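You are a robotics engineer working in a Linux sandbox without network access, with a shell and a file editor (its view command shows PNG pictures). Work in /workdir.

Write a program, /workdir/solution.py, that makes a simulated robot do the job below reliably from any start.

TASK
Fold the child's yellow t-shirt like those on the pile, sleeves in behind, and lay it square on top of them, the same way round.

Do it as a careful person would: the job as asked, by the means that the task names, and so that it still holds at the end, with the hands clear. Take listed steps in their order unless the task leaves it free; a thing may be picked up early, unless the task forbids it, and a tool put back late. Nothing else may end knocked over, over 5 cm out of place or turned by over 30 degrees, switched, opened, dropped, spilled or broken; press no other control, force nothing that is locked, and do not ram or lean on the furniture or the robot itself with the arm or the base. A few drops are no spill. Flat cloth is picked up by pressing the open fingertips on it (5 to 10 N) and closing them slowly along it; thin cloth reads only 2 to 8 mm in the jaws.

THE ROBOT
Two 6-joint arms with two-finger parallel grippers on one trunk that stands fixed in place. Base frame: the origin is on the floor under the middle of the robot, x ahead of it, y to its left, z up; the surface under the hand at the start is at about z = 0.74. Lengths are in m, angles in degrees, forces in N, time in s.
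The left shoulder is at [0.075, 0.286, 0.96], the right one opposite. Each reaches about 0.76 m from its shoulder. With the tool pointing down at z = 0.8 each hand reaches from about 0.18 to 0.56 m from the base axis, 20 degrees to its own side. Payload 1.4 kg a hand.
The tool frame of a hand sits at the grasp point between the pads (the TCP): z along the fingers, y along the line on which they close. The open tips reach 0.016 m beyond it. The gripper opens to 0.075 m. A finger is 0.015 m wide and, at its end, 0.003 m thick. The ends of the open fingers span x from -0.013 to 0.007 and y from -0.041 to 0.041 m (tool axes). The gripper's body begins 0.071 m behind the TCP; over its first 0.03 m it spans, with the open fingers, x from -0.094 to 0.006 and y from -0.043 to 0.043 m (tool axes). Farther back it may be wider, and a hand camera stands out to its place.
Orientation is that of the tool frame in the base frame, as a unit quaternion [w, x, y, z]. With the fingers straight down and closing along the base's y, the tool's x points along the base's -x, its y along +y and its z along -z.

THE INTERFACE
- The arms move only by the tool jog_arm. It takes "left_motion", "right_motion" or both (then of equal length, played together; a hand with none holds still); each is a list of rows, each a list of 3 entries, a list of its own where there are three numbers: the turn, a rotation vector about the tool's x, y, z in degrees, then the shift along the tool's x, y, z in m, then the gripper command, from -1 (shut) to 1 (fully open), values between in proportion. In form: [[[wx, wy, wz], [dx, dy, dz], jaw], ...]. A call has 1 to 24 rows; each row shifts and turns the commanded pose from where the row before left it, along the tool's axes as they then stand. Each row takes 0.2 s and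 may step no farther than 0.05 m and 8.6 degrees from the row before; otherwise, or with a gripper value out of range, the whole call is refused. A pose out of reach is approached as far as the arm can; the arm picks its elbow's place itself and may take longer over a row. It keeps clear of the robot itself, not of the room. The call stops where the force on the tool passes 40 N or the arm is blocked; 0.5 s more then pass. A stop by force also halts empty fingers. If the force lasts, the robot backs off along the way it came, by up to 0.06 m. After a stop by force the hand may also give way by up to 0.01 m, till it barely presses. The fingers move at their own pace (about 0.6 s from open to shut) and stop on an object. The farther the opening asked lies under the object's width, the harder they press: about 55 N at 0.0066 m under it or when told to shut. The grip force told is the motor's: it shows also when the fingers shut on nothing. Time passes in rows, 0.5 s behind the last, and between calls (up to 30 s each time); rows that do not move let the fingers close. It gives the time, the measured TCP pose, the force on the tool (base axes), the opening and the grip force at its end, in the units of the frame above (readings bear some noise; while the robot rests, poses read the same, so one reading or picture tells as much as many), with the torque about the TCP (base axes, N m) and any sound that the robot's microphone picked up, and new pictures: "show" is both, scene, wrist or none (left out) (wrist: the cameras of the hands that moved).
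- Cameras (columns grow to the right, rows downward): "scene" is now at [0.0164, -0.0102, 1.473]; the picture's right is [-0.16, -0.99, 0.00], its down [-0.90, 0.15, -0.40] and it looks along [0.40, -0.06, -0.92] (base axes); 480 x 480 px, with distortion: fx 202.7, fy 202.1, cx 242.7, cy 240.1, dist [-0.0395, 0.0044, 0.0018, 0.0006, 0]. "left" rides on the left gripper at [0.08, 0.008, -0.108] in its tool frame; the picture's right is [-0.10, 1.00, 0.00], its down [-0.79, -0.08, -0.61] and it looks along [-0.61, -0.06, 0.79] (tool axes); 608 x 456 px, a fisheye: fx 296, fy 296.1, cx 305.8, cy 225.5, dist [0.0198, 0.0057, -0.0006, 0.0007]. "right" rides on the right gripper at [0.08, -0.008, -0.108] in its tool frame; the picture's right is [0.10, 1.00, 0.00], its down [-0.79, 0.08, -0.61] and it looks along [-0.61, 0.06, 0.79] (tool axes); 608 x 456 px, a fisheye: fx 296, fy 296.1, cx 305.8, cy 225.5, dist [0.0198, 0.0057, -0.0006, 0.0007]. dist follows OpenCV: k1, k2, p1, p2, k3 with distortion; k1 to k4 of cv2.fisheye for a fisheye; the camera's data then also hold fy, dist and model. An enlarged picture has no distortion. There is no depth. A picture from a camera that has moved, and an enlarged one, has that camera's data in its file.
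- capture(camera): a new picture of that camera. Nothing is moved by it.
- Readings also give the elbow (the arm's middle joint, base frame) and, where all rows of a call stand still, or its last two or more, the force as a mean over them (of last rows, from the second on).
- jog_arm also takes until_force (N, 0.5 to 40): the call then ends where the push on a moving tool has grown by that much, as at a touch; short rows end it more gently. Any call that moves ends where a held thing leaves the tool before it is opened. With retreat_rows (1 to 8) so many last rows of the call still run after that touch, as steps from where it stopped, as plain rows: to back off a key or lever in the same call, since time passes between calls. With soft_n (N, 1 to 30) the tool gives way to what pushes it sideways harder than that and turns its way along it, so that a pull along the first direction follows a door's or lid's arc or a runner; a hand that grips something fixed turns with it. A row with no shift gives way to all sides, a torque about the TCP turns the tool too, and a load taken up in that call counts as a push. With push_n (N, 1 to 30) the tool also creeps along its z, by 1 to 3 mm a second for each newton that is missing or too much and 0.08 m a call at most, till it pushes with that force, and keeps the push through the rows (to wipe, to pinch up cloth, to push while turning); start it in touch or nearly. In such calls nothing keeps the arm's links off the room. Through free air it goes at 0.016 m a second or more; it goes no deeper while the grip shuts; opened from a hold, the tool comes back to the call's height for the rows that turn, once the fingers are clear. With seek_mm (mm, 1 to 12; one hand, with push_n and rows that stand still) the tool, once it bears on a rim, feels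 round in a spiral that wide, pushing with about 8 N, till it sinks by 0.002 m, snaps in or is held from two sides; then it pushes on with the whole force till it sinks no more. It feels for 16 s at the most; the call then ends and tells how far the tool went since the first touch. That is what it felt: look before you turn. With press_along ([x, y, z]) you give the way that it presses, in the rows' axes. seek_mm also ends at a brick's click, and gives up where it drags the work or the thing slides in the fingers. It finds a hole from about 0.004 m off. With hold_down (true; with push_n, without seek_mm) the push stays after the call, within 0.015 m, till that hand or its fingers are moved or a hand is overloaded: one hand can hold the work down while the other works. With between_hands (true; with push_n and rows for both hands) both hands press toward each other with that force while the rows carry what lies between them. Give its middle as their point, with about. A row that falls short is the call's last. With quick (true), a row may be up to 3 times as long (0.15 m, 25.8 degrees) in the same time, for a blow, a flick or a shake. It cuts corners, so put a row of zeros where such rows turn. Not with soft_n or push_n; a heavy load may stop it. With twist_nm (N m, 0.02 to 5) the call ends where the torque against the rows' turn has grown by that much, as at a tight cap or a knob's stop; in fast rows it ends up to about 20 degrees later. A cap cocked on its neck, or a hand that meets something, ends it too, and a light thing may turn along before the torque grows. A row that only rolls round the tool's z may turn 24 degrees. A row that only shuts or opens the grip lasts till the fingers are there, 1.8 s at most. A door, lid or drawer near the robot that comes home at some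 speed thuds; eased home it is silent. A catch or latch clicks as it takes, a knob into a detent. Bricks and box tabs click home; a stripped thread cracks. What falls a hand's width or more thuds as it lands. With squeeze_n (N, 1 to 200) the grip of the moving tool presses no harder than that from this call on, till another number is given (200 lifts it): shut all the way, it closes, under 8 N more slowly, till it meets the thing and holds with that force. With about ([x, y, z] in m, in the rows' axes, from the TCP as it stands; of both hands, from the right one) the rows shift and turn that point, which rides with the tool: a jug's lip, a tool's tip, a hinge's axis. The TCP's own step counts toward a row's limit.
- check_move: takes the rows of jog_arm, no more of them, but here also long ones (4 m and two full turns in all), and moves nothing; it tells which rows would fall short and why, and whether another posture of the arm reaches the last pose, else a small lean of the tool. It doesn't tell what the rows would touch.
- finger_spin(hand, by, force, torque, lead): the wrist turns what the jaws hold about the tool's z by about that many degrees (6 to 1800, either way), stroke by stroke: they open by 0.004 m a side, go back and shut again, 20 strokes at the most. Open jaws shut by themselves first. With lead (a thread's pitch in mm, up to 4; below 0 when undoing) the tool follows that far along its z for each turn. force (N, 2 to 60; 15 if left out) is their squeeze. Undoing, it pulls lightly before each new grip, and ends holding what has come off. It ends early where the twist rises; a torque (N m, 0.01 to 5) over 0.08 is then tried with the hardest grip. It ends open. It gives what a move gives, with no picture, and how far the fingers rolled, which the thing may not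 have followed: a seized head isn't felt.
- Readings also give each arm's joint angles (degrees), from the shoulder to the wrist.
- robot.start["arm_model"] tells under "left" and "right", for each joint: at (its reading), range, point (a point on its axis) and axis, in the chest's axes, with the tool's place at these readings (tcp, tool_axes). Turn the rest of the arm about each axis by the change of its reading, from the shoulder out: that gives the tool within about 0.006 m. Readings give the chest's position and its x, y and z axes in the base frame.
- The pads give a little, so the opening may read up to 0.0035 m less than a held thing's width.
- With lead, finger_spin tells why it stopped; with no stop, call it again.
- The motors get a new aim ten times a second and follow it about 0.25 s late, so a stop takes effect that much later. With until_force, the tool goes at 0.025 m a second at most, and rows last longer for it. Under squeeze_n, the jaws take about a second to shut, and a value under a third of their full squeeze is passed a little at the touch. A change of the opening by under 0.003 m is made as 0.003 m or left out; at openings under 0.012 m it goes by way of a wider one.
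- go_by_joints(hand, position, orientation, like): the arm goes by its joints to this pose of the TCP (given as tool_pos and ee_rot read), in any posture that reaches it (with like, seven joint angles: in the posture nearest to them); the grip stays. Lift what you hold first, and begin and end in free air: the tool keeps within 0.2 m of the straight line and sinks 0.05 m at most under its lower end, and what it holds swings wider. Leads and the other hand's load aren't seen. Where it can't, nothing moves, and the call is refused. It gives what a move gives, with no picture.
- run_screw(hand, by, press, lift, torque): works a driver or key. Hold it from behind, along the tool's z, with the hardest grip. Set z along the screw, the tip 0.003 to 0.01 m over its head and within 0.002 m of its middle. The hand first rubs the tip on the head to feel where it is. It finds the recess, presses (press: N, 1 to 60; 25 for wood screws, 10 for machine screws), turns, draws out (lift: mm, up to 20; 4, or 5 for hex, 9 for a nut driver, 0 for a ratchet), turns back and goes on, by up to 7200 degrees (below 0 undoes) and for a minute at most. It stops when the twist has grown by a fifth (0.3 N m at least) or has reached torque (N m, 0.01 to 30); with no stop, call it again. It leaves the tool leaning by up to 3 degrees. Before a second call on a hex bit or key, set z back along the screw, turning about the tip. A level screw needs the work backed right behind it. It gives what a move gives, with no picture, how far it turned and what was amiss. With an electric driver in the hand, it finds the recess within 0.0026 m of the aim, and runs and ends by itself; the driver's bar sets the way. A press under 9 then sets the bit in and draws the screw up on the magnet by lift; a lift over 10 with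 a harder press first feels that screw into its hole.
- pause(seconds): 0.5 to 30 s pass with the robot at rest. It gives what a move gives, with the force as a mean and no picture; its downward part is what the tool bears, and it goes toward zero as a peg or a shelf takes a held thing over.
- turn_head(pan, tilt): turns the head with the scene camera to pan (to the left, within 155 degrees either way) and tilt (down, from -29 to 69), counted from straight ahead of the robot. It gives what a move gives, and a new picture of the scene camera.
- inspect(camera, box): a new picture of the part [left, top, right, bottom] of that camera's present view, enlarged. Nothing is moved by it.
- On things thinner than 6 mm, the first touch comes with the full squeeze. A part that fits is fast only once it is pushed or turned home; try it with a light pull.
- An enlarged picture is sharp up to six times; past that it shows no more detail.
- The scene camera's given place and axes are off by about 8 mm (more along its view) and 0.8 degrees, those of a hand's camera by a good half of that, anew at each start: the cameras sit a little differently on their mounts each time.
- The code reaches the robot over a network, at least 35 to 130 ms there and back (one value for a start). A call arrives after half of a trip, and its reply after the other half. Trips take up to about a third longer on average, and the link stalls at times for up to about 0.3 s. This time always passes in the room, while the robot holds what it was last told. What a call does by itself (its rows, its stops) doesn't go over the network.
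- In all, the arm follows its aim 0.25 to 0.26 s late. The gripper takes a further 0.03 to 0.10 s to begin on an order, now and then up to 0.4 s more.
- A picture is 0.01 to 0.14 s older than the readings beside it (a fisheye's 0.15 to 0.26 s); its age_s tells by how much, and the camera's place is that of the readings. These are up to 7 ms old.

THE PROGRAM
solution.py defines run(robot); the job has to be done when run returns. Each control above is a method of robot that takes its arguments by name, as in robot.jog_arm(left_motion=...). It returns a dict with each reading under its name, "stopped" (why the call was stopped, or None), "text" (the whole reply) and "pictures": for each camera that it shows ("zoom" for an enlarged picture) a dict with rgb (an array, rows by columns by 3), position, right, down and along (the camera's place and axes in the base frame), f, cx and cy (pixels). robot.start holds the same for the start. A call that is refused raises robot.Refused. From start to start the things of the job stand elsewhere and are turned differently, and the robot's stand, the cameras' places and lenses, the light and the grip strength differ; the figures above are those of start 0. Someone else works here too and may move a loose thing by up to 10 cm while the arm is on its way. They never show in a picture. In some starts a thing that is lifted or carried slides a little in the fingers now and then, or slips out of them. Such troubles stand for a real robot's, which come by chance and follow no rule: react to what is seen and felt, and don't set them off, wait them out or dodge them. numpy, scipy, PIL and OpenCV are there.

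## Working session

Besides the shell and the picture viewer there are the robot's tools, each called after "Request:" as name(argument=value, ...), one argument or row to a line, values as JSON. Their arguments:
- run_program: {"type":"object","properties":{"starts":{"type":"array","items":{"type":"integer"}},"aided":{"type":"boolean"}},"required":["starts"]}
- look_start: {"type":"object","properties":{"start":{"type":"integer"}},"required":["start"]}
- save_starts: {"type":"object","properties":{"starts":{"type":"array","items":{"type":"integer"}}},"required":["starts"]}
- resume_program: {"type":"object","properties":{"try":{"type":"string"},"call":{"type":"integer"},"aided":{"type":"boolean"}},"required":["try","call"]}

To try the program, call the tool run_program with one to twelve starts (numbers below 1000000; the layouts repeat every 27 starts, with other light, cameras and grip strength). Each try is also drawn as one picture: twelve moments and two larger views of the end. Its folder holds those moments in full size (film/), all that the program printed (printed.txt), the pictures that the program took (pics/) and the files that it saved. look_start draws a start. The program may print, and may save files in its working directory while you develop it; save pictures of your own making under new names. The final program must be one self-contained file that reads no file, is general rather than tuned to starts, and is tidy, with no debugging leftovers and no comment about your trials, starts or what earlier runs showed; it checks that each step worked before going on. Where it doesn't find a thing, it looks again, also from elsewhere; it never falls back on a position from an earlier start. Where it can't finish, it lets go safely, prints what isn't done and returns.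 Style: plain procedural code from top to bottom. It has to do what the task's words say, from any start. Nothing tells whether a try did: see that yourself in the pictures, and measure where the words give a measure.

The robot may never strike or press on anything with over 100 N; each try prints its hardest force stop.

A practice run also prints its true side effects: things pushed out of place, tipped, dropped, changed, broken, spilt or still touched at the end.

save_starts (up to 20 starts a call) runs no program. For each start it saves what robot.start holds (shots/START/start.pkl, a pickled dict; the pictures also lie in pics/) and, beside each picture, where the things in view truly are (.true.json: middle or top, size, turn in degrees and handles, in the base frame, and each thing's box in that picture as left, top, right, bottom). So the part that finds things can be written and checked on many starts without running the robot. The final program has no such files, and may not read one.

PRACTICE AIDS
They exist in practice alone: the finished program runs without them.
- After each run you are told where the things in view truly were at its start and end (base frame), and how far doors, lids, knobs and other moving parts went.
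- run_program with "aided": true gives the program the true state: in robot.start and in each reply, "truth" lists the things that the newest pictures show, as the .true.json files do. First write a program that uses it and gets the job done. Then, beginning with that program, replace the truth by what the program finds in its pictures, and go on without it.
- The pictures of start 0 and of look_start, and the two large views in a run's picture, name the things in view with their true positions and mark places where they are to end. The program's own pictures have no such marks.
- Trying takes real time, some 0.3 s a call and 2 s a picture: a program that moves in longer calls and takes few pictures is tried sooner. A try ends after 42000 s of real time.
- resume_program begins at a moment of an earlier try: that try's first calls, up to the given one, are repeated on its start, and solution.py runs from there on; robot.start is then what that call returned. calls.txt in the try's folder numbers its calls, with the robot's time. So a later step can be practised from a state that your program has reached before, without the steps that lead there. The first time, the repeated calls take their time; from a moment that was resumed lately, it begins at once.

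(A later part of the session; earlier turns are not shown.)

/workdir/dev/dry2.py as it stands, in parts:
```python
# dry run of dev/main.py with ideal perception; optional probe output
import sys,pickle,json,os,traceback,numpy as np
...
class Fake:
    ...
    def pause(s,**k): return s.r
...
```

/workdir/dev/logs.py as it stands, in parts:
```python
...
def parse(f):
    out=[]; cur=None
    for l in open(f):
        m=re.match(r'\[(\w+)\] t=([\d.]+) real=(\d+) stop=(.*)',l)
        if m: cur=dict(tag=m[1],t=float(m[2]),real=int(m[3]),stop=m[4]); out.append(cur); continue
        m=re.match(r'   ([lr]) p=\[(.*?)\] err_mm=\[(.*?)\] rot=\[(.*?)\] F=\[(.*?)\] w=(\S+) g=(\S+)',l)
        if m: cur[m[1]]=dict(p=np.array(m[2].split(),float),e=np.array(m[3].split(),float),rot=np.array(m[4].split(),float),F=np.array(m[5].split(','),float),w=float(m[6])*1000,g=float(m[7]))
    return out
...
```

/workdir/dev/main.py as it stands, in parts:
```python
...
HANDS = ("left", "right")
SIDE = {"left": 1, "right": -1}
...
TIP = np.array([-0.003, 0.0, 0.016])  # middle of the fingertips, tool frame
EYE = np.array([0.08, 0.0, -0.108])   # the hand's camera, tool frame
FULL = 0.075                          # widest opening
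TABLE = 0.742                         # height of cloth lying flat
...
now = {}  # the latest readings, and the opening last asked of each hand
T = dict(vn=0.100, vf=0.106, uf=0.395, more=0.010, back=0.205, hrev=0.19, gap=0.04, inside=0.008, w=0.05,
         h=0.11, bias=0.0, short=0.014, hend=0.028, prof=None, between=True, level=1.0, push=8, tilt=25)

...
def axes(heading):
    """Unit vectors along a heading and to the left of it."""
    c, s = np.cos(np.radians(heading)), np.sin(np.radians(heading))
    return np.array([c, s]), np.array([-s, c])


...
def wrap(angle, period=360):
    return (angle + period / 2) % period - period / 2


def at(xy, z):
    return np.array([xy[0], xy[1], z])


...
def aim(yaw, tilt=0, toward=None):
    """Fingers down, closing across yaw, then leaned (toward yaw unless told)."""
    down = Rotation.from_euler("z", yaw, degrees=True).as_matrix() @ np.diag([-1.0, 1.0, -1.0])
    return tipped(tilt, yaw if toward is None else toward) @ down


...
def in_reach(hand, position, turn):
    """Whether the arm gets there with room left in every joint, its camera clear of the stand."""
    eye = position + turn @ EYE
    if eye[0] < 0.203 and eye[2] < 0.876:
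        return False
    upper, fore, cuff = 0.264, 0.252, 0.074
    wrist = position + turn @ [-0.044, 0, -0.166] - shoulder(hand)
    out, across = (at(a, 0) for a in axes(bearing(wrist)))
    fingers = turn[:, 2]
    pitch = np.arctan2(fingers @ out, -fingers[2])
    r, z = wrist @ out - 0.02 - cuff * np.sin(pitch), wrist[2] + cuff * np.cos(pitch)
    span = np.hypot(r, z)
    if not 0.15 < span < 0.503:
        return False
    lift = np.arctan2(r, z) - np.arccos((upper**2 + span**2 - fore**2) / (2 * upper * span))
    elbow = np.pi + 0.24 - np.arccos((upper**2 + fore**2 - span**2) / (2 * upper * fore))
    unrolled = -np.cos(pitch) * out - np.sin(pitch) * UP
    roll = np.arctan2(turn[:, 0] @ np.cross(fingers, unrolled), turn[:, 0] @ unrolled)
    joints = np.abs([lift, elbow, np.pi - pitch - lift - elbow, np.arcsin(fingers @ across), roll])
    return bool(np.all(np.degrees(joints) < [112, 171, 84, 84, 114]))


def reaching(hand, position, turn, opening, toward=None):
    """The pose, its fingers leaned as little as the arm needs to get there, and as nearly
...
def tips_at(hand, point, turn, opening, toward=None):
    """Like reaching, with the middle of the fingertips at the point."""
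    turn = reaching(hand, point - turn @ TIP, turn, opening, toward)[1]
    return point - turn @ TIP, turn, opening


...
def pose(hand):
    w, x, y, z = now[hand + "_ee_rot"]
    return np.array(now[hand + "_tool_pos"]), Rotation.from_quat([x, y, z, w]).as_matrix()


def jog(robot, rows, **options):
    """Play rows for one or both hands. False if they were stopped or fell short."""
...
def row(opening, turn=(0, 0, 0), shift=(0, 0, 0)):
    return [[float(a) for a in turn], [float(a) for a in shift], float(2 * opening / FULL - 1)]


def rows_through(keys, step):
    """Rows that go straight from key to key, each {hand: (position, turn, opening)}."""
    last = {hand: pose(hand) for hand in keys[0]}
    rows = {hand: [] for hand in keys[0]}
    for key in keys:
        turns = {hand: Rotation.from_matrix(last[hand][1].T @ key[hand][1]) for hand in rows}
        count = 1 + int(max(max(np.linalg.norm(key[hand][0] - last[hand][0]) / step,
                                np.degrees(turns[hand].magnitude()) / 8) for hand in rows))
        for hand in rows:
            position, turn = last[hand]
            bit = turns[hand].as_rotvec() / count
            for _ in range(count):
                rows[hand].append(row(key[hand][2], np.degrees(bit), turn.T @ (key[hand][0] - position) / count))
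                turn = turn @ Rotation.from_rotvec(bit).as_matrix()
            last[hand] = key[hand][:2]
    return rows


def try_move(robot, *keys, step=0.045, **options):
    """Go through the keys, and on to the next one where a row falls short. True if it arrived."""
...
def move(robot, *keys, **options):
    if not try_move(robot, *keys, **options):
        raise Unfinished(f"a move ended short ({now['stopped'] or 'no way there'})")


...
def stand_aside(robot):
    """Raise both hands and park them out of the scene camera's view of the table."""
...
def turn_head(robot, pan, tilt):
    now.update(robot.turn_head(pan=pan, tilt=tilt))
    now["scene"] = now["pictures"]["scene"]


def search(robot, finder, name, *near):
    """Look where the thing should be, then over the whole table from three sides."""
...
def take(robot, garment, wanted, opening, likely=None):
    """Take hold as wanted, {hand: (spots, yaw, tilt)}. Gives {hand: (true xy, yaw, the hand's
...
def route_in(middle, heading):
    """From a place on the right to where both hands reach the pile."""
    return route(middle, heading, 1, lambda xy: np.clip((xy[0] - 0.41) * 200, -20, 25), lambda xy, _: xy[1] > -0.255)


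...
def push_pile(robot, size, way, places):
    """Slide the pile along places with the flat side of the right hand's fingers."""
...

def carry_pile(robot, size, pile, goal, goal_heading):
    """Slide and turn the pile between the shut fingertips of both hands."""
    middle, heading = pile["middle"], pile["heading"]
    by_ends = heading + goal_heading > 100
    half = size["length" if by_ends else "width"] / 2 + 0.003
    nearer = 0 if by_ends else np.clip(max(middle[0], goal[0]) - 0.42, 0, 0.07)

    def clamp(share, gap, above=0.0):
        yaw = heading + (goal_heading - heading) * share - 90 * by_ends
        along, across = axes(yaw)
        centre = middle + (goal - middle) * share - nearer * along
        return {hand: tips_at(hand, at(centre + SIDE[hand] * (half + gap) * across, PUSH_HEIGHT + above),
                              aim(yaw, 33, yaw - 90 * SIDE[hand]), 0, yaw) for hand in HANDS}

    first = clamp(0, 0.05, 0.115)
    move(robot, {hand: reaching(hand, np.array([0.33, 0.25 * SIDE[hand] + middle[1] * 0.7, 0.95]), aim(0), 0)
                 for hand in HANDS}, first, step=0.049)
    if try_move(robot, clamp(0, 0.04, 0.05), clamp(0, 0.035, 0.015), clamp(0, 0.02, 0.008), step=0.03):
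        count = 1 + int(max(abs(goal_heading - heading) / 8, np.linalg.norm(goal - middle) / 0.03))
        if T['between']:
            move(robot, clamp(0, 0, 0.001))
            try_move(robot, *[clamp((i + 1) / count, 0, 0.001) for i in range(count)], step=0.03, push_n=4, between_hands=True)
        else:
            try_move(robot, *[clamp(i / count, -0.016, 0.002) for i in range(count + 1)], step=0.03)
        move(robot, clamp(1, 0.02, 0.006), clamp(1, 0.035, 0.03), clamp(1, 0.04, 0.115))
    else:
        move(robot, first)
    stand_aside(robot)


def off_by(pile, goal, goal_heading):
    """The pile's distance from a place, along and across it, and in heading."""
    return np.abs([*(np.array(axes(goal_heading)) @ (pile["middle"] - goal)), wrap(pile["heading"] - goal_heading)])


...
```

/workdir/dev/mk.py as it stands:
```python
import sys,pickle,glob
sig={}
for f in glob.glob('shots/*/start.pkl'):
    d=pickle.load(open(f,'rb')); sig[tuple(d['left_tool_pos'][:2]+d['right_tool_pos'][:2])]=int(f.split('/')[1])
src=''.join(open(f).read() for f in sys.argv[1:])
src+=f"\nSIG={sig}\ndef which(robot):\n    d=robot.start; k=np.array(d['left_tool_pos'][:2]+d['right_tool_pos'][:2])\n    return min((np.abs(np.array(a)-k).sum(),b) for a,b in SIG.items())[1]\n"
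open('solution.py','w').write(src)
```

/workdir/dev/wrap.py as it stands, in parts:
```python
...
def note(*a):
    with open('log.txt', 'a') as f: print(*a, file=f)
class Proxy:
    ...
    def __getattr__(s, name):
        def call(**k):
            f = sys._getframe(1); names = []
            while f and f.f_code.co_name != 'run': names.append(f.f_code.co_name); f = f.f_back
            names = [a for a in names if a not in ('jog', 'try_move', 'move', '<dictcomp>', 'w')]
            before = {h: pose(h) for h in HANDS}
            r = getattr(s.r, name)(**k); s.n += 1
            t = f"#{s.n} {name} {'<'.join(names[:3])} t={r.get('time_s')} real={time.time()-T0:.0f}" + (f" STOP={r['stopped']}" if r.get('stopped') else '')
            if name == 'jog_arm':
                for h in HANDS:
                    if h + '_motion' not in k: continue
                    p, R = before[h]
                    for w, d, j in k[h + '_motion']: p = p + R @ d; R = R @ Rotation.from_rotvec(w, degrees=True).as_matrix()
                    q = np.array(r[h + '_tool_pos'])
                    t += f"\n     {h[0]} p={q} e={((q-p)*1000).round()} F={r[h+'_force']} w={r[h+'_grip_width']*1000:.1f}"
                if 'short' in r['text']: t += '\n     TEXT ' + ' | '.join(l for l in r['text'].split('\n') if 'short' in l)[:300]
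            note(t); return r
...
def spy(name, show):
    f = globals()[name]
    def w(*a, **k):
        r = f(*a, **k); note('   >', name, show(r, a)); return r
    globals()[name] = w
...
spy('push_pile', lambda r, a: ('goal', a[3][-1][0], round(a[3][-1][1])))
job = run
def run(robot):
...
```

View /tmp/a.png

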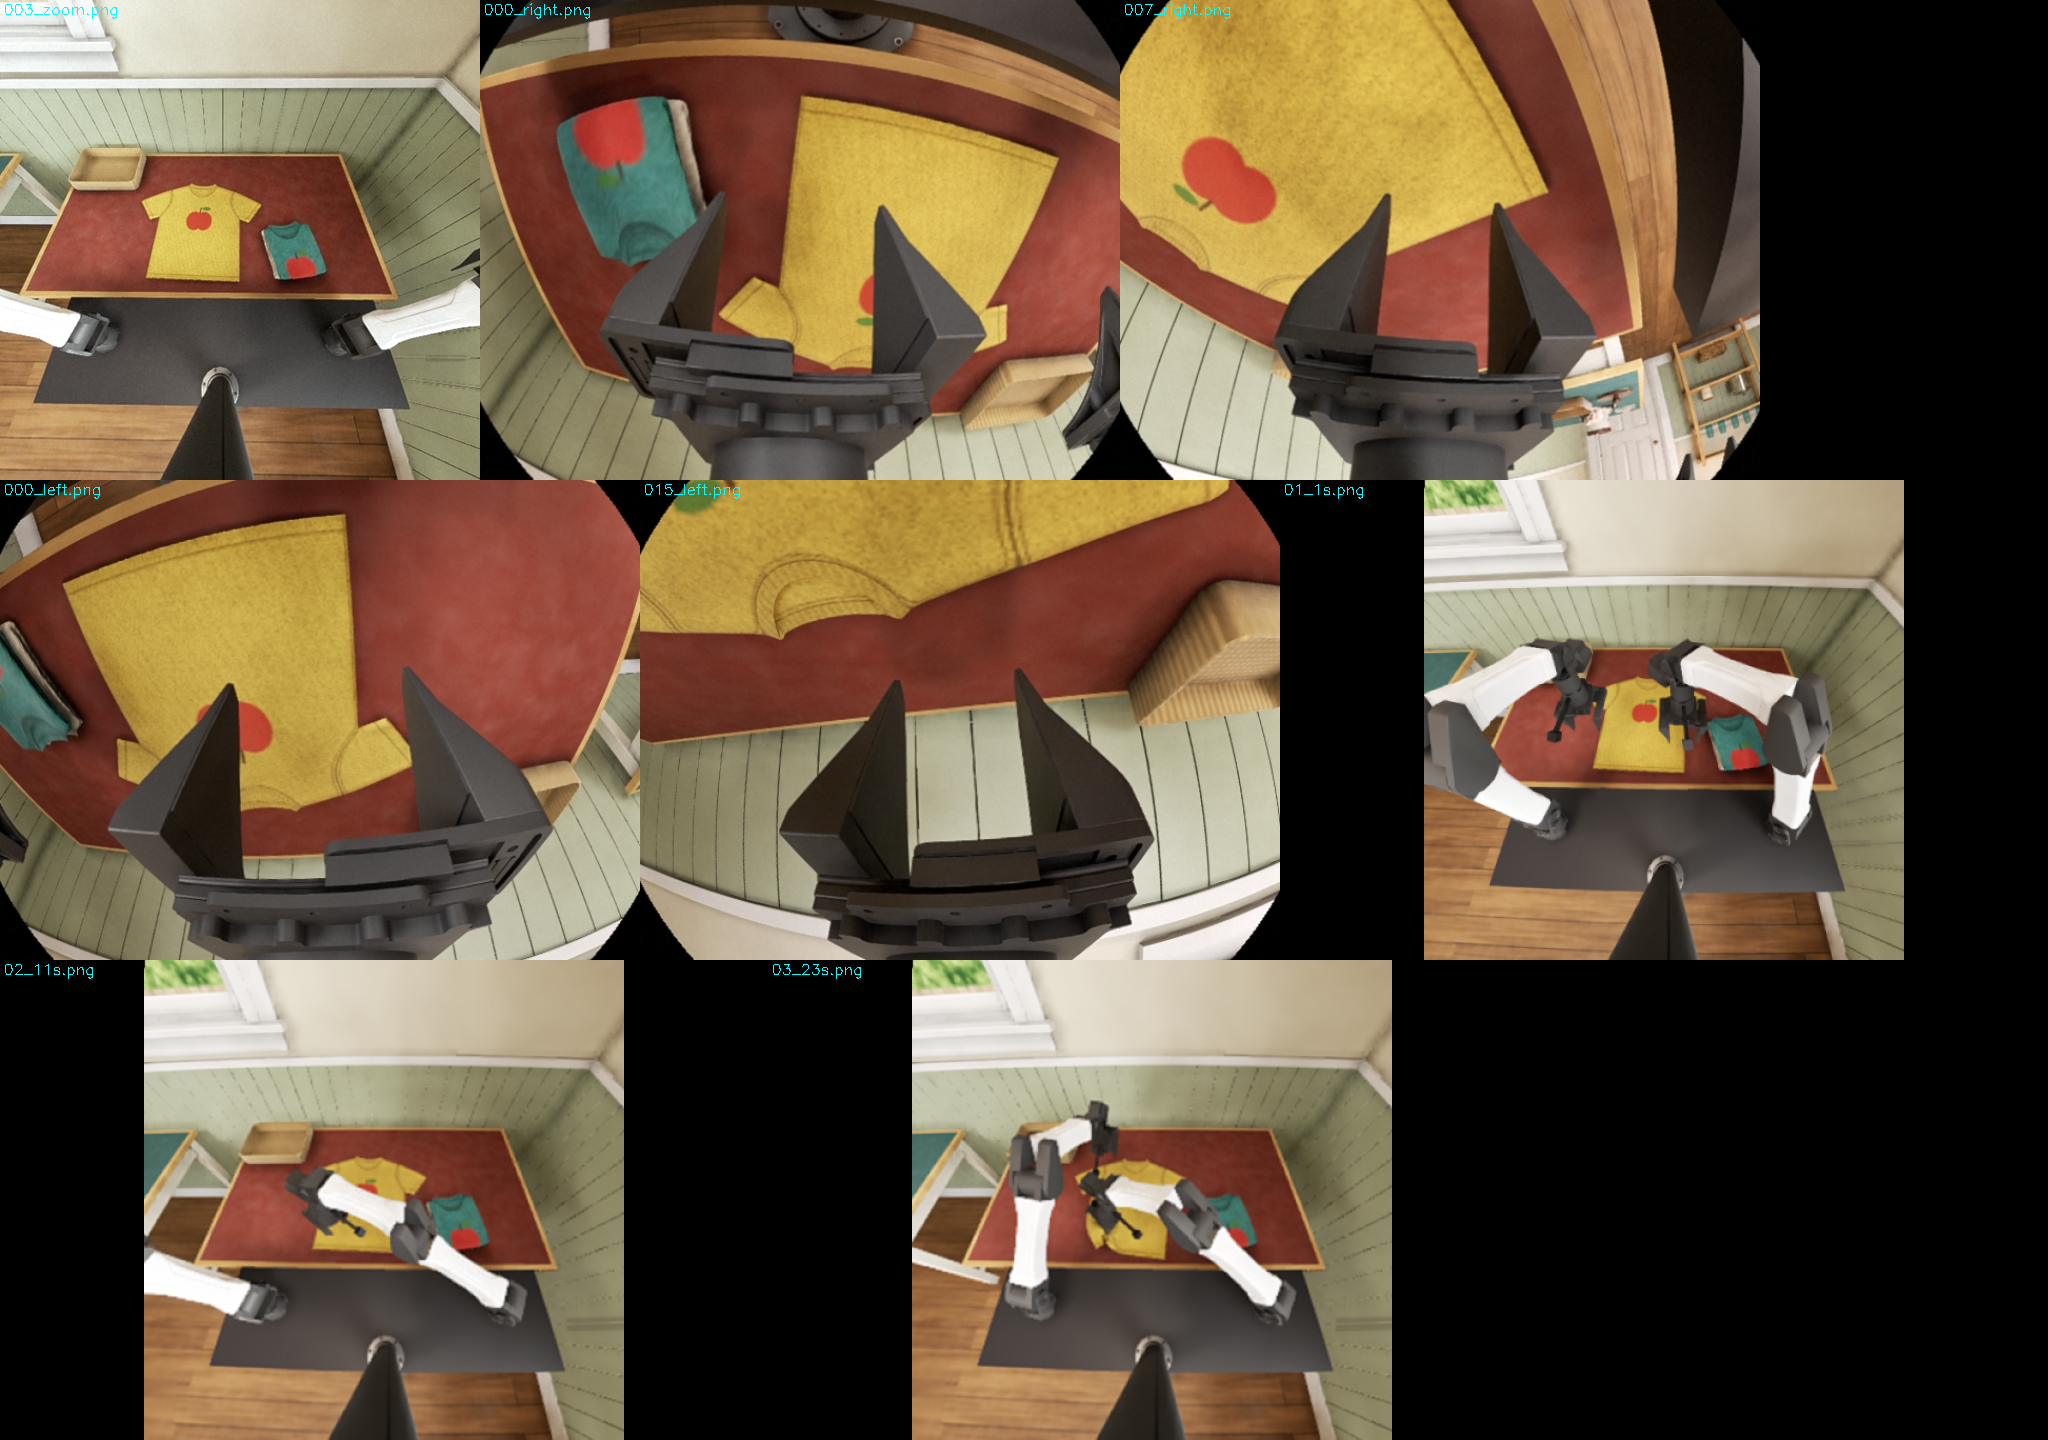

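```bash
cd /workdir && python3 - <<'EOF'
import re,numpy as np
for s in (0,3,5,9,10,11,14,17,18,19,23,24):
    L=open(f'runs/025_start{s}/log.txt').read().split('\n'); o=[]
    for i,l in enumerate(L):
        if l.startswith('#') and ('carry_cloth<fold_sleeves' in l or 'set_jaws<fold_sleeves' in l):
            v=[re.findall(r'-?\d+\.?\d*',L[i+k]) for k in (1,2)]; v=np.array(v,float)
            d=v[0,:3]-v[1,:3]; n=np.linalg.norm(d); u=d/n
            o.append(f"{n*1000:.0f}({-(v[0,3:6]-v[1,3:6])@u:+.0f},{-(v[0,6:9]-v[1,6:9])@u/2:.1f}N)")
    st=[l for l in L if 'find_strip' in l][0]; w=eval(st.split('find_strip')[1])
    print(s,' '.join(o),w['hem'],round(w['heading']),w['length'],(np.array(w['widths'])*1000).astype(int))
EOF
```

```text
0 367(-6,-1.1N) 370(-1,-0.9N) 360(+4,-1.0N) 363(+2,0.8N) 362(+1,0.7N) [0.379, 0.056] 88 0.413 [172 174 175 178 178 176 176 176 152]
3 369(-8,0.2N) 372(-0,-0.6N) 363(+1,-0.5N) 360(+3,2.5N) 363(-2,-0.5N) [0.374, 0.032] 87 0.424 [181 179 184 188 189 189 188 191 188]
5 364(-2,-0.5N) 364(+1,-0.1N) 365(-1,1.8N) 365(-0,1.8N) 366(-1,0.0N) [0.367, 0.061] 86 0.418 [179 177 180 184 186 186 189 186 177]
9 361(+2,-0.2N) 362(-0,-0.2N) 362(+2,3.0N) 366(-1,2.8N) 368(-1,1.3N) [0.36, 0.054] 85 0.421 [183 180 184 195 204 204 203 198 191]
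10 353(-51,2.3N) 357(+7,1.1N) 361(+3,2.1N) 361(+4,5.0N) 385(-25,-0.1N) [0.378, 0.04] 82 0.421 [193 186 187 189 190 191 192 195 190]
11 371(-71,0.6N) 360(-6,-0.7N) 368(-4,0.0N) 359(+5,-1.5N) 366(-2,0.6N) 369(-2,-0.5N) [0.375, 0.03] 87 0.427 [198 192 195 197 192 190 187 191 188]
14 364(-3,0.6N) 365(+0,1.1N) 364(+0,0.5N) 363(+1,3.0N) 369(-5,0.9N) [0.367, 0.043] 86 0.419 [208 209 203 207 204 202 201 190 177]
17 337(-84,0.3N) 343(-9,-1.3N) 325(+9,-1.8N) 335(-2,1.7N) 335(-0,-0.9N) [0.37, 0.057] 89 0.419 [174 170 175 178 174  66 167 168 162]
18 322(-106,-0.6N) 324(+0,-1.3N) 318(+7,-1.2N) 324(-0,1.6N) 326(-1,0.1N) [0.377, 0.02] 88 0.422 [180 182 185 184 180 183 181 180 174]
19 363(-1,-0.1N) 364(+0,0.4N) 361(+3,-0.6N) 363(+2,2.6N) 366(-4,1.3N) [0.392, 0.04] 89 0.429 [216 207 205 208 208 206 207 206 198]
23 334(+27,3.1N) 333(+3,2.6N) 355(+10,8.9N) 353(+11,14.5N) 455(-103,0.3N) [0.362, -0.022] 91 0.399 [178 185 189 190 183 182 194 206 212]
24 356(+6,-0.2N) 357(-0,1.2N) 363(+0,0.7N) 365(-1,4.0N) 385(-20,-0.1N) [0.378, 0.043] 84 0.433 [175 179 183 188 190 193 195 190 180]
```

```bash
cd /workdir && cp dev/main.py dev/main_025.py && python3 - <<'EOF'
s=open('dev/main.py').read()
s=s.replace('''def rows_through(keys, step):
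    """Rows that go straight from key to key, each {hand: (position, turn, opening)}."""
    last = {hand: pose(hand) for hand in keys[0]}
''','''def fingertips(hand):
    position, turn = pose(hand)
    return position + turn @ TIP


def rows_through(keys, step, start=None):
    """Rows that go straight from key to key, each {hand: (position, turn, opening)}."""
    last = {hand: start[hand][:2] if start else pose(hand) for hand in keys[0]}
''')
a=s.index('def carry_pile'); b=s.index('def off_by')
s=s[:a]+'''def touch_table(robot, hand):
    """Let the fingertips down till they bear lightly. Gives the height that they then read."""
    jog(robot, {hand: [row(now[hand + "_asked"])] * 7}, push_n=1, press_along=(-pose(hand)[1][2]).tolist())
    return fingertips(hand)[2]


def carry_pile(robot, size, pile, goal, goal_heading):
    """Slide and turn the pile between the shut fingertips of both hands."""
    middle, heading = pile["middle"], pile["heading"]
    by_ends = heading + goal_heading > 100
    half = size["length" if by_ends else "width"] / 2
    nearer = 0 if by_ends else np.clip(max(middle[0], goal[0]) - 0.44, 0, 0.05)
    table = dict.fromkeys(HANDS, 0.746)

    def clamp(share, gap, above):
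        yaw = heading + (goal_heading - heading) * share - 90 * by_ends
        along, across = axes(yaw)
        centre = middle + (goal - middle) * share - nearer * along
        return {hand: tips_at(hand, at(centre + SIDE[hand] * (half + gap) * across, table[hand] + above),
                              aim(yaw, T['lean'], yaw - 90 * SIDE[hand]), 0, yaw) for hand in HANDS}

    first = clamp(0, 0.05, 0.11)
    move(robot, {hand: reaching(hand, np.array([0.33, 0.25 * SIDE[hand] + middle[1] * 0.7, 0.95]), aim(0), 0)
                 for hand in HANDS}, first, step=0.049)
    move(robot, clamp(0, 0.04, 0.05), clamp(0, 0.035, 0.012), step=0.03)
    if T['touch']:
        table = {hand: touch_table(robot, hand) for hand in HANDS}
    move(robot, clamp(0, 0.01, 0.006))
    count = 1 + int(max(abs(goal_heading - heading) / 7, np.linalg.norm(goal - middle) / 0.02))
    rows = rows_through([clamp((i + 1) / count, 0, 0.006) for i in range(count)], 0.03, clamp(0, 0, 0.006))
    if T['split']:
        jog(robot, dict.fromkeys(HANDS, [row(0)] * T['still']), push_n=T['force'], between_hands=True)
    jog(robot, {hand: [row(0)] * (3 if T['split'] else T['still']) + rows[hand] + [row(0)] * 2 for hand in HANDS}, push_n=T['force'], between_hands=True)
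    if T['split']:
        now.update(robot.pause(seconds=1))
    move(robot, clamp(1, 0.03, 0.009))
    move(robot, clamp(1, 0.04, 0.03), clamp(1, 0.045, 0.11))
    stand_aside(robot)


'''+s[b:]
s=s.replace("push=8, tilt=25)","push=8, tilt=25,\n         lean=45, force=8, still=9, split=False, touch=True)")
open('dev/main.py','w').write(s)
w=open('dev/wrap.py').read()
w=w.replace("if name == 'jog_arm':","if name == 'pause': t += ''.join(f\"\\n     {h[0]} p={np.array(r[h+'_tool_pos'])} F={r[h+'_force']}\" for h in HANDS)\n            if name == 'jog_arm':")
w=w.replace("""F={r[h+'_force']} w=""","""rot={np.degrees(Rotation.from_matrix(Rotation.from_quat(np.roll(r[h+'_ee_rot'],-1)).as_matrix()@R.T).as_rotvec()).round()} F={r[h+'_force']} w=""")
w=w.replace("job = run","spy('touch_table', lambda r, a: (a[1], round(r, 4)))\njob = run")
open('dev/wrap.py','w').write(w)
EOF
cat > dev/x1.py <<'EOF'

def poke(robot, pile, r, s, spread=0.0):
    middle, heading = pile["middle"], pile["heading"]; a, b = axes(heading)
    def k(d, z):
        p, R, _ = tips_at("right", at(middle + r * a + (d - 0.1) * b, z), aim(heading - 90, -20), spread, heading)
        return {"right": (p, R, spread)}
    xy = np.clip(k(-0.04, 0.85)["right"][0][:2], [0.3, -0.55], [0.42, 0])
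    move(robot, {"right": reaching("right", at(xy, 0.94), aim(-50), spread)}, k(-0.04, 0.85))
    move(robot, k(-0.035, 0.76))
    z = touch_table(robot, "right")
    keys = [k(-0.035 + (s + 0.035) * i / 4, z) for i in range(5)]
    jog(robot, rows_through(keys[1:], 0.015, keys[0]), push_n=1, press_along=(-pose("right")[1][2]).tolist())
    move(robot, k(s - 0.03, z + 0.01), k(s - 0.035, 0.86))
    stand_aside(robot)
    new = search(robot, find_pile, "pile", (0.42, -0.4), 0.4)
    note('POKE', r, s, 'moved', (np.array([a, b]) @ (new["middle"] - middle) * 1000).round(), round(new["heading"] - heading, 1))
    return new

def run(robot):
    now.update(robot.start, left_asked=FULL, right_asked=FULL)
    turn_head(robot, 0, 60)
    stand_aside(robot)
    home = pile = search(robot, find_pile, "pile", (0.42, -0.45), 0.36)
    shirt = search(robot, find_shirt, "shirt")
    for r in (0.05, -0.05, 0.0):
        if pile["middle"][1] < -0.39: pile = poke(robot, pile, r, 0.08)
    a, b = axes(shirt["heading"]); xy = shirt["hem"] + 0.18 * a - 0.12 * b
    take(robot, shirt, {"left": ([xy, xy + 0.03 * b, xy + 0.06 * b], -40, 10)}, 0.05, likely=np.zeros(2))
    for x in ([reaching("left", at(xy + 0.08 * b, 0.84), aim(-30), 0), reaching("left", np.array([0.48, 0.2, 0.86]), aim(0), 0), reaching("left", np.array([0.48, 0.36, 0.78]), aim(0), 0)],):
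        try_move(robot, *[{"left": k} for k in x], step=0.049)
    jog(robot, {"left": [row(0.04)]})
    stand_aside(robot)
    if pile["middle"][1] < -0.29:
        push_pile(robot, home, 1, route_in(pile["middle"], pile["heading"]))
        pile = search(robot, find_pile, "pile", (0.42, -0.22), 0.36)
    plan = [(0.42, -0.22, 5)] * int(pile["middle"][0] > 0.46) + [(0.41, -0.16, 52), (0.37, -0.14, 85), (0.39, -0.14, 85), (0.37, -0.14, 85), (0.41, -0.16, 45), (0.41, -0.25, 0), (0.52, -0.25, 0), (0.41, -0.25, 0)]
    for i, (x, y, h) in enumerate(plan):
        T['split'] = i in (0, 2)
        old = pile
        try: carry_pile(robot, home, pile, np.array([x, y]), h)
        except Unfinished as e:
            note('UNF', e); stand_aside(robot)
        pile = search(robot, find_pile, "pile", (0.42, -0.22), 0.36)
        note('CARRY', (old["middle"] * 1000).round(), round(old["heading"]), '>', (x, y, h), 'err', ((pile["middle"] - (x, y)) * 1000).round(), round(pile["heading"] - h, 1))
EOF
cat > dev/var.py <<'EOF'

VAR={0:{},3:dict(force=5),5:dict(force=12),9:dict(lean=35),24:dict(lean=52),4:dict(touch=False),
     10:dict(),11:dict(force=5,lean=35),17:dict(force=12),18:{},19:dict(touch=False,force=5),23:dict()}

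EOF
cat > dev/dry3.py <<'EOF'
import sys; sys.path.insert(0,'/workdir/dev')
import dry2 as D, main as M, numpy as np
for lean in (35,45,52):
  M.T['lean']=lean
  for start in [(0.35,-0.257,10),(0.55,-0.26,-10),(0.5,-0.26,20)]:
    f=D.Fake(0); M.now.update(f.start,left_asked=.075,right_asked=.075); M.stand_aside(f); p=start; out=[]
    M.touch_table=lambda r,h:0.746
    for g in [(0.42,-0.22,5)]*(start[0]>0.46)+[(0.41,-0.16,52),(0.37,-0.14,85),(0.39,-0.14,85),(0.41,-0.16,45),(0.41,-0.25,0),(0.52,-0.25,0),(0.41,-0.25,0)]:
        n=len(f.bad)
        try: M.carry_pile(f,dict(length=.229,width=.189),dict(middle=np.array(p[:2]),heading=p[2]),np.array(g[:2]),g[2]); out.append(str(len(f.bad)-n))
        except M.Unfinished as e: out.append(f'{g} {e}'); M.stand_aside(f)
        p=g
    print(lean,start,out,f.bad[:2])
EOF
python3 dev/dry3.py
```

```text
35 (0.35, -0.257, 10) ['0', '0', '0', '0', '0', '0', '0'] []
35 (0.55, -0.26, -10) ['0', '0', '0', '0', '0', '0', '0', '0'] []
35 (0.5, -0.26, 20) ['0', '0', '0', '0', '0', '0', '0', '0'] []
45 (0.35, -0.257, 10) ['0', '0', '0', '0', '0', '0', '0'] []
45 (0.55, -0.26, -10) ['0', '0', '0', '0', '0', '0', '0', '0'] []
45 (0.5, -0.26, 20) ['0', '0', '0', '0', '0', '0', '0', '0'] []
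52 (0.35, -0.257, 10) ['0', '0', '0', '0', '0', '0', '0'] []
52 (0.55, -0.26, -10) ['0', '0', '0', '0', '0', '0', '0', '0'] []
52 (0.5, -0.26, 20) ['0', '0', '0', '0', '0', '0', '0', '0'] []
```

```bash
cd /workdir && python3 - <<'EOF'
s=open('dev/main.py').read()
s=s.replace('''    """Whether the arm gets there with room left in every joint, its camera clear of the stand."""
    eye = position + turn @ EYE
    if eye[0] < 0.203 and eye[2] < 0.876:
        return False
''','''    """Whether the arm gets there with room left in every joint, clear of table and stand."""
    eye = position + turn @ EYE
    if eye[2] < (0.876 if eye[0] < 0.203 else TABLE + 0.032) or position[2] + (BODY @ turn[2]).min() < TABLE + 0.016:
        return False
''')
s=s.replace('''FULL = 0.075 ''','''BODY = np.array([[x, y, -0.071] for x in (-0.094, 0.006) for y in (-0.043, 0.043)])
FULL = 0.075 ''')
open('dev/main.py','w').write(s)
EOF
python3 dev/dry3.py
```

```text
35 (0.35, -0.257, 10) ['0', '0', '0', '0', '0', '0', '0'] []
35 (0.55, -0.26, -10) ['0', '0', '0', '0', '0', '0', '0', '0'] []
35 (0.5, -0.26, 20) ['0', '0', '0', '0', '0', '0', '0', '0'] []
45 (0.35, -0.257, 10) ['0', '0', '0', '0', '0', '0', '0'] []
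45 (0.55, -0.26, -10) ['0', '0', '0', '0', '0', '0', '0', '0'] []
45 (0.5, -0.26, 20) ['0', '0', '0', '0', '0', '0', '0', '0'] []
52 (0.35, -0.257, 10) ['0', "(0.37, -0.14, 85) the left arm can't reach [ 0.51 -0.03  0.77]", '0', "(0.41, -0.16, 45) the left arm can't reach [ 0.48 -0.06  0.76]", '0', '0', '0'] []
52 (0.55, -0.26, -10) ['0', '0', "(0.37, -0.14, 85) the left arm can't reach [ 0.51 -0.03  0.77]", '0', "(0.41, -0.16, 45) the left arm can't reach [ 0.48 -0.06  0.76]", '0', '0', '0'] []
52 (0.5, -0.26, 20) ['0', '0', "(0.37, -0.14, 85) the left arm can't reach [ 0.51 -0.03  0.77]", '0', "(0.41, -0.16, 45) the left arm can't reach [ 0.48 -0.06  0.76]", '0', '0', '0'] []
```

```bash
cd /workdir && sed -i 's/24:dict(lean=52)/24:dict(lean=41)/' dev/var.py && python3 dev/mk.py dev/main.py dev/x1.py dev/var.py dev/wrap.py && python3 -c "import ast;ast.parse(open('solution.py').read())"
```

```text
(no output)
```

Request:
run_program(
  starts=[0,3,5,9,24,4,10,11,17,18,19,23],
  aided=true,
)

```text
start 0: the program ran to its end; ended at 232 s after 117 calls; force stops 0; side effects: tee pile was pushed out of place; tee pile was pushed out of place; picture: runs/026_start0/film.png
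truly, at the start (base frame, m): yellow t-shirt middle [0.4, -0.06, 0.742], its own corners (two of the hem, then the upper outer ends) [[0.169, 0.107, 0.742], [0.168, -0.226, 0.742], [0.514, -0.313, 0.743], [0.515, 0.192, 0.743]], the middle of its top edge [0.603, -0.06, 0.742], 100% lying open
truly, at the end (base frame, m): yellow t-shirt middle [0.459, 0.232, 0.748], its own corners (two of the hem, then the upper outer ends) [[0.214, 0.202, 0.742], [0.431, 0.234, 0.749], [0.465, 0.193, 0.749], [0.504, 0.228, 0.741]], the middle of its top edge [0.629, 0.14, 0.742], 56% lying open
FAIL the pile can't be made out

start 3: the program ran to its end; ended at 221 s after 104 calls; force stops 2, the hardest at 43 N; side effects: tee pile was pushed out of place; picture: runs/026_start3/film.png
truly, at the start (base frame, m): yellow t-shirt middle [0.488, -0.017, 0.742], its own corners (two of the hem, then the upper outer ends) [[0.255, 0.147, 0.742], [0.258, -0.186, 0.742], [0.605, -0.268, 0.743], [0.6, 0.237, 0.743]], the middle of its top edge [0.691, -0.015, 0.742], 100% lying open; folded teal t-shirt middle [0.354, -0.462, 0.771], turned -87.0 degrees; folded white t-shirt middle [0.365, -0.457, 0.75], turned -90.0 degrees
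truly, at the end (base frame, m): yellow t-shirt middle [0.482, 0.248, 0.749], its own corners (two of the hem, then the upper outer ends) [[0.257, 0.157, 0.742], [0.437, 0.194, 0.754], [0.448, 0.175, 0.752], [0.581, 0.31, 0.741]], the middle of its top edge [0.673, 0.226, 0.742], 43% lying open

start 5: the program ran to its end; ended at 234 s after 113 calls; force stops 0; side effects: tee pile was pushed out of place; tee pile was pushed out of place; picture: runs/026_start5/film.png
truly, at the start (base frame, m): yellow t-shirt middle [0.438, -0.013, 0.742], its own corners (two of the hem, then the upper outer ends) [[0.196, 0.137, 0.742], [0.219, -0.195, 0.742], [0.57, -0.256, 0.743], [0.535, 0.247, 0.743]], the middle of its top edge [0.64, 0.002, 0.742], 100% lying open; folded teal t-shirt middle [0.441, -0.393, 0.771], turned -65.0 degrees; folded white t-shirt middle [0.448, -0.387, 0.75], turned -68.0 degrees
truly, at the end (base frame, m): yellow t-shirt middle [0.462, 0.251, 0.749], its own corners (two of the hem, then the upper outer ends) [[0.222, 0.163, 0.746], [0.414, 0.196, 0.76], [0.465, 0.2, 0.753], [0.534, 0.321, 0.741]], the middle of its top edge [0.647, 0.215, 0.755], 43% lying open

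start 9: the program ran to its end; ended at 234 s after 113 calls; force stops 0; side effects: tee pile was pushed out of place; tee pile was pushed out of place; picture: runs/026_start9/film.png
truly, at the start (base frame, m): yellow t-shirt middle [0.429, 0.023, 0.742], its own corners (two of the hem, then the upper outer ends) [[0.193, 0.184, 0.742], [0.202, -0.149, 0.742], [0.55, -0.226, 0.743], [0.537, 0.279, 0.743]], the middle of its top edge [0.632, 0.029, 0.742], 100% lying open; folded teal t-shirt middle [0.392, -0.407, 0.771], turned -94.0 degrees; folded white t-shirt middle [0.402, -0.408, 0.75], turned -97.0 degrees
truly, at the end (base frame, m): yellow t-shirt middle [0.46, 0.247, 0.748], its own corners (two of the hem, then the upper outer ends) [[0.201, 0.196, 0.742], [0.431, 0.191, 0.752], [0.449, 0.19, 0.756], [0.534, 0.312, 0.741]], the middle of its top edge [0.643, 0.168, 0.742], 48% lying open

start 24: the program ran to its end; ended at 268 s after 126 calls; force stops 0; side effects: tee pile was pushed out of place; tee pile was pushed out of place; picture: runs/026_start24/film.png
truly, at the start (base frame, m): yellow t-shirt middle [0.409, -0.022, 0.742], its own corners (two of the hem, then the upper outer ends) [[0.174, 0.139, 0.742], [0.182, -0.193, 0.742], [0.53, -0.271, 0.743], [0.518, 0.233, 0.743]], the middle of its top edge [0.612, -0.017, 0.742], 100% lying open; folded teal t-shirt middle [0.411, -0.443, 0.771], turned -114.0 degrees; folded white t-shirt middle [0.42, -0.438, 0.75], turned -116.0 degrees
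truly, at the end (base frame, m): yellow t-shirt middle [0.456, 0.249, 0.75], its own corners (two of the hem, then the upper outer ends) [[0.21, 0.19, 0.742], [0.436, 0.215, 0.757], [0.457, 0.216, 0.752], [0.508, 0.282, 0.741]], the middle of its top edge [0.641, 0.197, 0.742], 49% lying open

start 4: the program ran to its end; ended at 99 s after 52 calls; force stops 0; side effects: tee pile was pushed out of place; picture: runs/026_start4/film.png
truly, at the start (base frame, m): yellow t-shirt middle [0.421, -0.012, 0.742], its own corners (two of the hem, then the upper outer ends) [[0.193, 0.16, 0.742], [0.186, -0.173, 0.742], [0.53, -0.267, 0.743], [0.541, 0.237, 0.743]], the middle of its top edge [0.624, -0.017, 0.742], 100% lying open; folded teal t-shirt middle [0.422, -0.437, 0.771], turned -105.0 degrees; folded white t-shirt middle [0.432, -0.436, 0.75], turned -108.0 degrees
truly, at the end (base frame, m): yellow t-shirt middle [0.463, 0.25, 0.749], its own corners (two of the hem, then the upper outer ends) [[0.214, 0.181, 0.742], [0.412, 0.191, 0.757], [0.486, 0.185, 0.759], [0.534, 0.316, 0.741]], the middle of its top edge [0.65, 0.212, 0.744], 44% lying open
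FAIL the pile can't be made out

start 10: the program ran to its end; ended at 245 s after 116 calls; force stops 0; side effects: tee pile was pushed out of place; picture: runs/026_start10/film.png
truly, at the start (base frame, m): yellow t-shirt middle [0.556, 0.097, 0.742], its own corners (two of the hem, then the upper outer ends) [[0.318, 0.254, 0.742], [0.332, -0.078, 0.742], [0.681, -0.15, 0.743], [0.66, 0.354, 0.742]], the middle of its top edge [0.759, 0.106, 0.742], 100% lying open; folded teal t-shirt middle [0.554, -0.328, 0.771], turned -111.0 degrees; folded white t-shirt middle [0.563, -0.325, 0.75], turned -114.0 degrees
truly, at the end (base frame, m): yellow t-shirt middle [0.509, 0.269, 0.749], its own corners (two of the hem, then the upper outer ends) [[0.298, 0.335, 0.742], [0.449, 0.214, 0.75], [0.467, 0.164, 0.741], [0.657, 0.365, 0.742]], the middle of its top edge [0.704, 0.242, 0.744], 42% lying open

start 11: the program ran to its end; ended at 268 s after 128 calls; force stops 0; side effects: tee pile was pushed out of place; picture: runs/026_start11/film.png
truly, at the start (base frame, m): yellow t-shirt middle [0.444, -0.122, 0.742], its own corners (two of the hem, then the upper outer ends) [[0.21, 0.041, 0.742], [0.215, -0.292, 0.742], [0.562, -0.373, 0.743], [0.555, 0.132, 0.743]], the middle of its top edge [0.647, -0.119, 0.742], 100% lying open; folded teal t-shirt middle [0.414, -0.578, 0.771], turned -70.0 degrees; folded white t-shirt middle [0.423, -0.569, 0.75], turned -72.0 degrees
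truly, at the end (base frame, m): yellow t-shirt middle [0.455, 0.244, 0.75], its own corners (two of the hem, then the upper outer ends) [[0.248, 0.166, 0.742], [0.401, 0.227, 0.746], [0.403, 0.194, 0.746], [0.527, 0.246, 0.741]], the middle of its top edge [0.615, 0.177, 0.765], 46% lying open

start 17: the program ran to its end; ended at 263 s after 124 calls; force stops 2, the hardest at 40 N; side effects: tee pile was pushed out of place; tee pile was pushed out of place; picture: runs/026_start17/film.png
truly, at the start (base frame, m): yellow t-shirt middle [0.509, -0.107, 0.742], its own corners (two of the hem, then the upper outer ends) [[0.292, 0.078, 0.742], [0.265, -0.254, 0.742], [0.603, -0.367, 0.743], [0.644, 0.136, 0.743]], the middle of its top edge [0.711, -0.123, 0.742], 100% lying open; folded teal t-shirt middle [0.529, -0.51, 0.771], turned -82.0 degrees; folded white t-shirt middle [0.54, -0.5, 0.75], turned -84.0 degrees
truly, at the end (base frame, m): yellow t-shirt middle [0.482, 0.248, 0.751], its own corners (two of the hem, then the upper outer ends) [[0.237, 0.206, 0.741], [0.47, 0.24, 0.761], [0.451, 0.172, 0.76], [0.593, 0.272, 0.741]], the middle of its top edge [0.663, 0.199, 0.742], 44% lying open

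start 18: the program ran to its end; ended at 293 s after 137 calls; force stops 0; side effects: tee pile was pushed out of place; tee pile was pushed out of place; picture: runs/026_start18/film.png
truly, at the start (base frame, m): yellow t-shirt middle [0.512, -0.112, 0.742], its own corners (two of the hem, then the upper outer ends) [[0.287, 0.063, 0.742], [0.275, -0.27, 0.742], [0.617, -0.369, 0.743], [0.636, 0.136, 0.743]], the middle of its top edge [0.715, -0.12, 0.742], 100% lying open; folded teal t-shirt middle [0.532, -0.52, 0.771], turned -110.0 degrees; folded white t-shirt middle [0.541, -0.518, 0.75], turned -112.0 degrees
truly, at the end (base frame, m): yellow t-shirt middle [0.491, 0.24, 0.748], its own corners (two of the hem, then the upper outer ends) [[0.264, 0.165, 0.742], [0.451, 0.229, 0.752], [0.498, 0.16, 0.762], [0.592, 0.247, 0.741]], the middle of its top edge [0.674, 0.202, 0.742], 51% lying open

start 19: the program ran to its end; ended at 194 s after 87 calls; force stops 0; side effects: tee pile was pushed out of place; picture: runs/026_start19/film.png
truly, at the start (base frame, m): yellow t-shirt middle [0.477, 0.081, 0.742], its own corners (two of the hem, then the upper outer ends) [[0.243, 0.244, 0.742], [0.248, -0.088, 0.742], [0.595, -0.169, 0.743], [0.588, 0.335, 0.743]], the middle of its top edge [0.68, 0.084, 0.742], 100% lying open; folded teal t-shirt middle [0.538, -0.354, 0.771], turned -65.0 degrees; folded white t-shirt middle [0.545, -0.348, 0.75], turned -68.0 degrees
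truly, at the end (base frame, m): yellow t-shirt middle [0.482, 0.264, 0.748], its own corners (two of the hem, then the upper outer ends) [[0.236, 0.258, 0.742], [0.457, 0.206, 0.765], [0.467, 0.188, 0.757], [0.581, 0.362, 0.742]], the middle of its top edge [0.671, 0.211, 0.743], 40% lying open

start 23: the program ran to its end; ended at 220 s after 117 calls; force stops 2, the hardest at 40 N; side effects: tee pile was pushed out of place; tee pile was pushed out of place; picture: runs/026_start23/film.png
truly, at the start (base frame, m): yellow t-shirt middle [0.484, 0.096, 0.742], its own corners (two of the hem, then the upper outer ends) [[0.258, 0.27, 0.742], [0.247, -0.062, 0.742], [0.59, -0.16, 0.743], [0.607, 0.344, 0.743]], the middle of its top edge [0.687, 0.089, 0.742], 100% lying open; folded teal t-shirt middle [0.366, -0.262, 0.771], turned -80.0 degrees; folded white t-shirt middle [0.377, -0.25, 0.75], turned -83.0 degrees
truly, at the end (base frame, m): yellow t-shirt middle [0.49, 0.263, 0.748], its own corners (two of the hem, then the upper outer ends) [[0.244, 0.289, 0.742], [0.443, 0.219, 0.76], [0.481, 0.168, 0.741], [0.603, 0.363, 0.742]], the middle of its top edge [0.663, 0.167, 0.747], 42% lying open; folded white t-shirt middle [0.259, -0.283, 0.75], turned -88.0 degrees
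```

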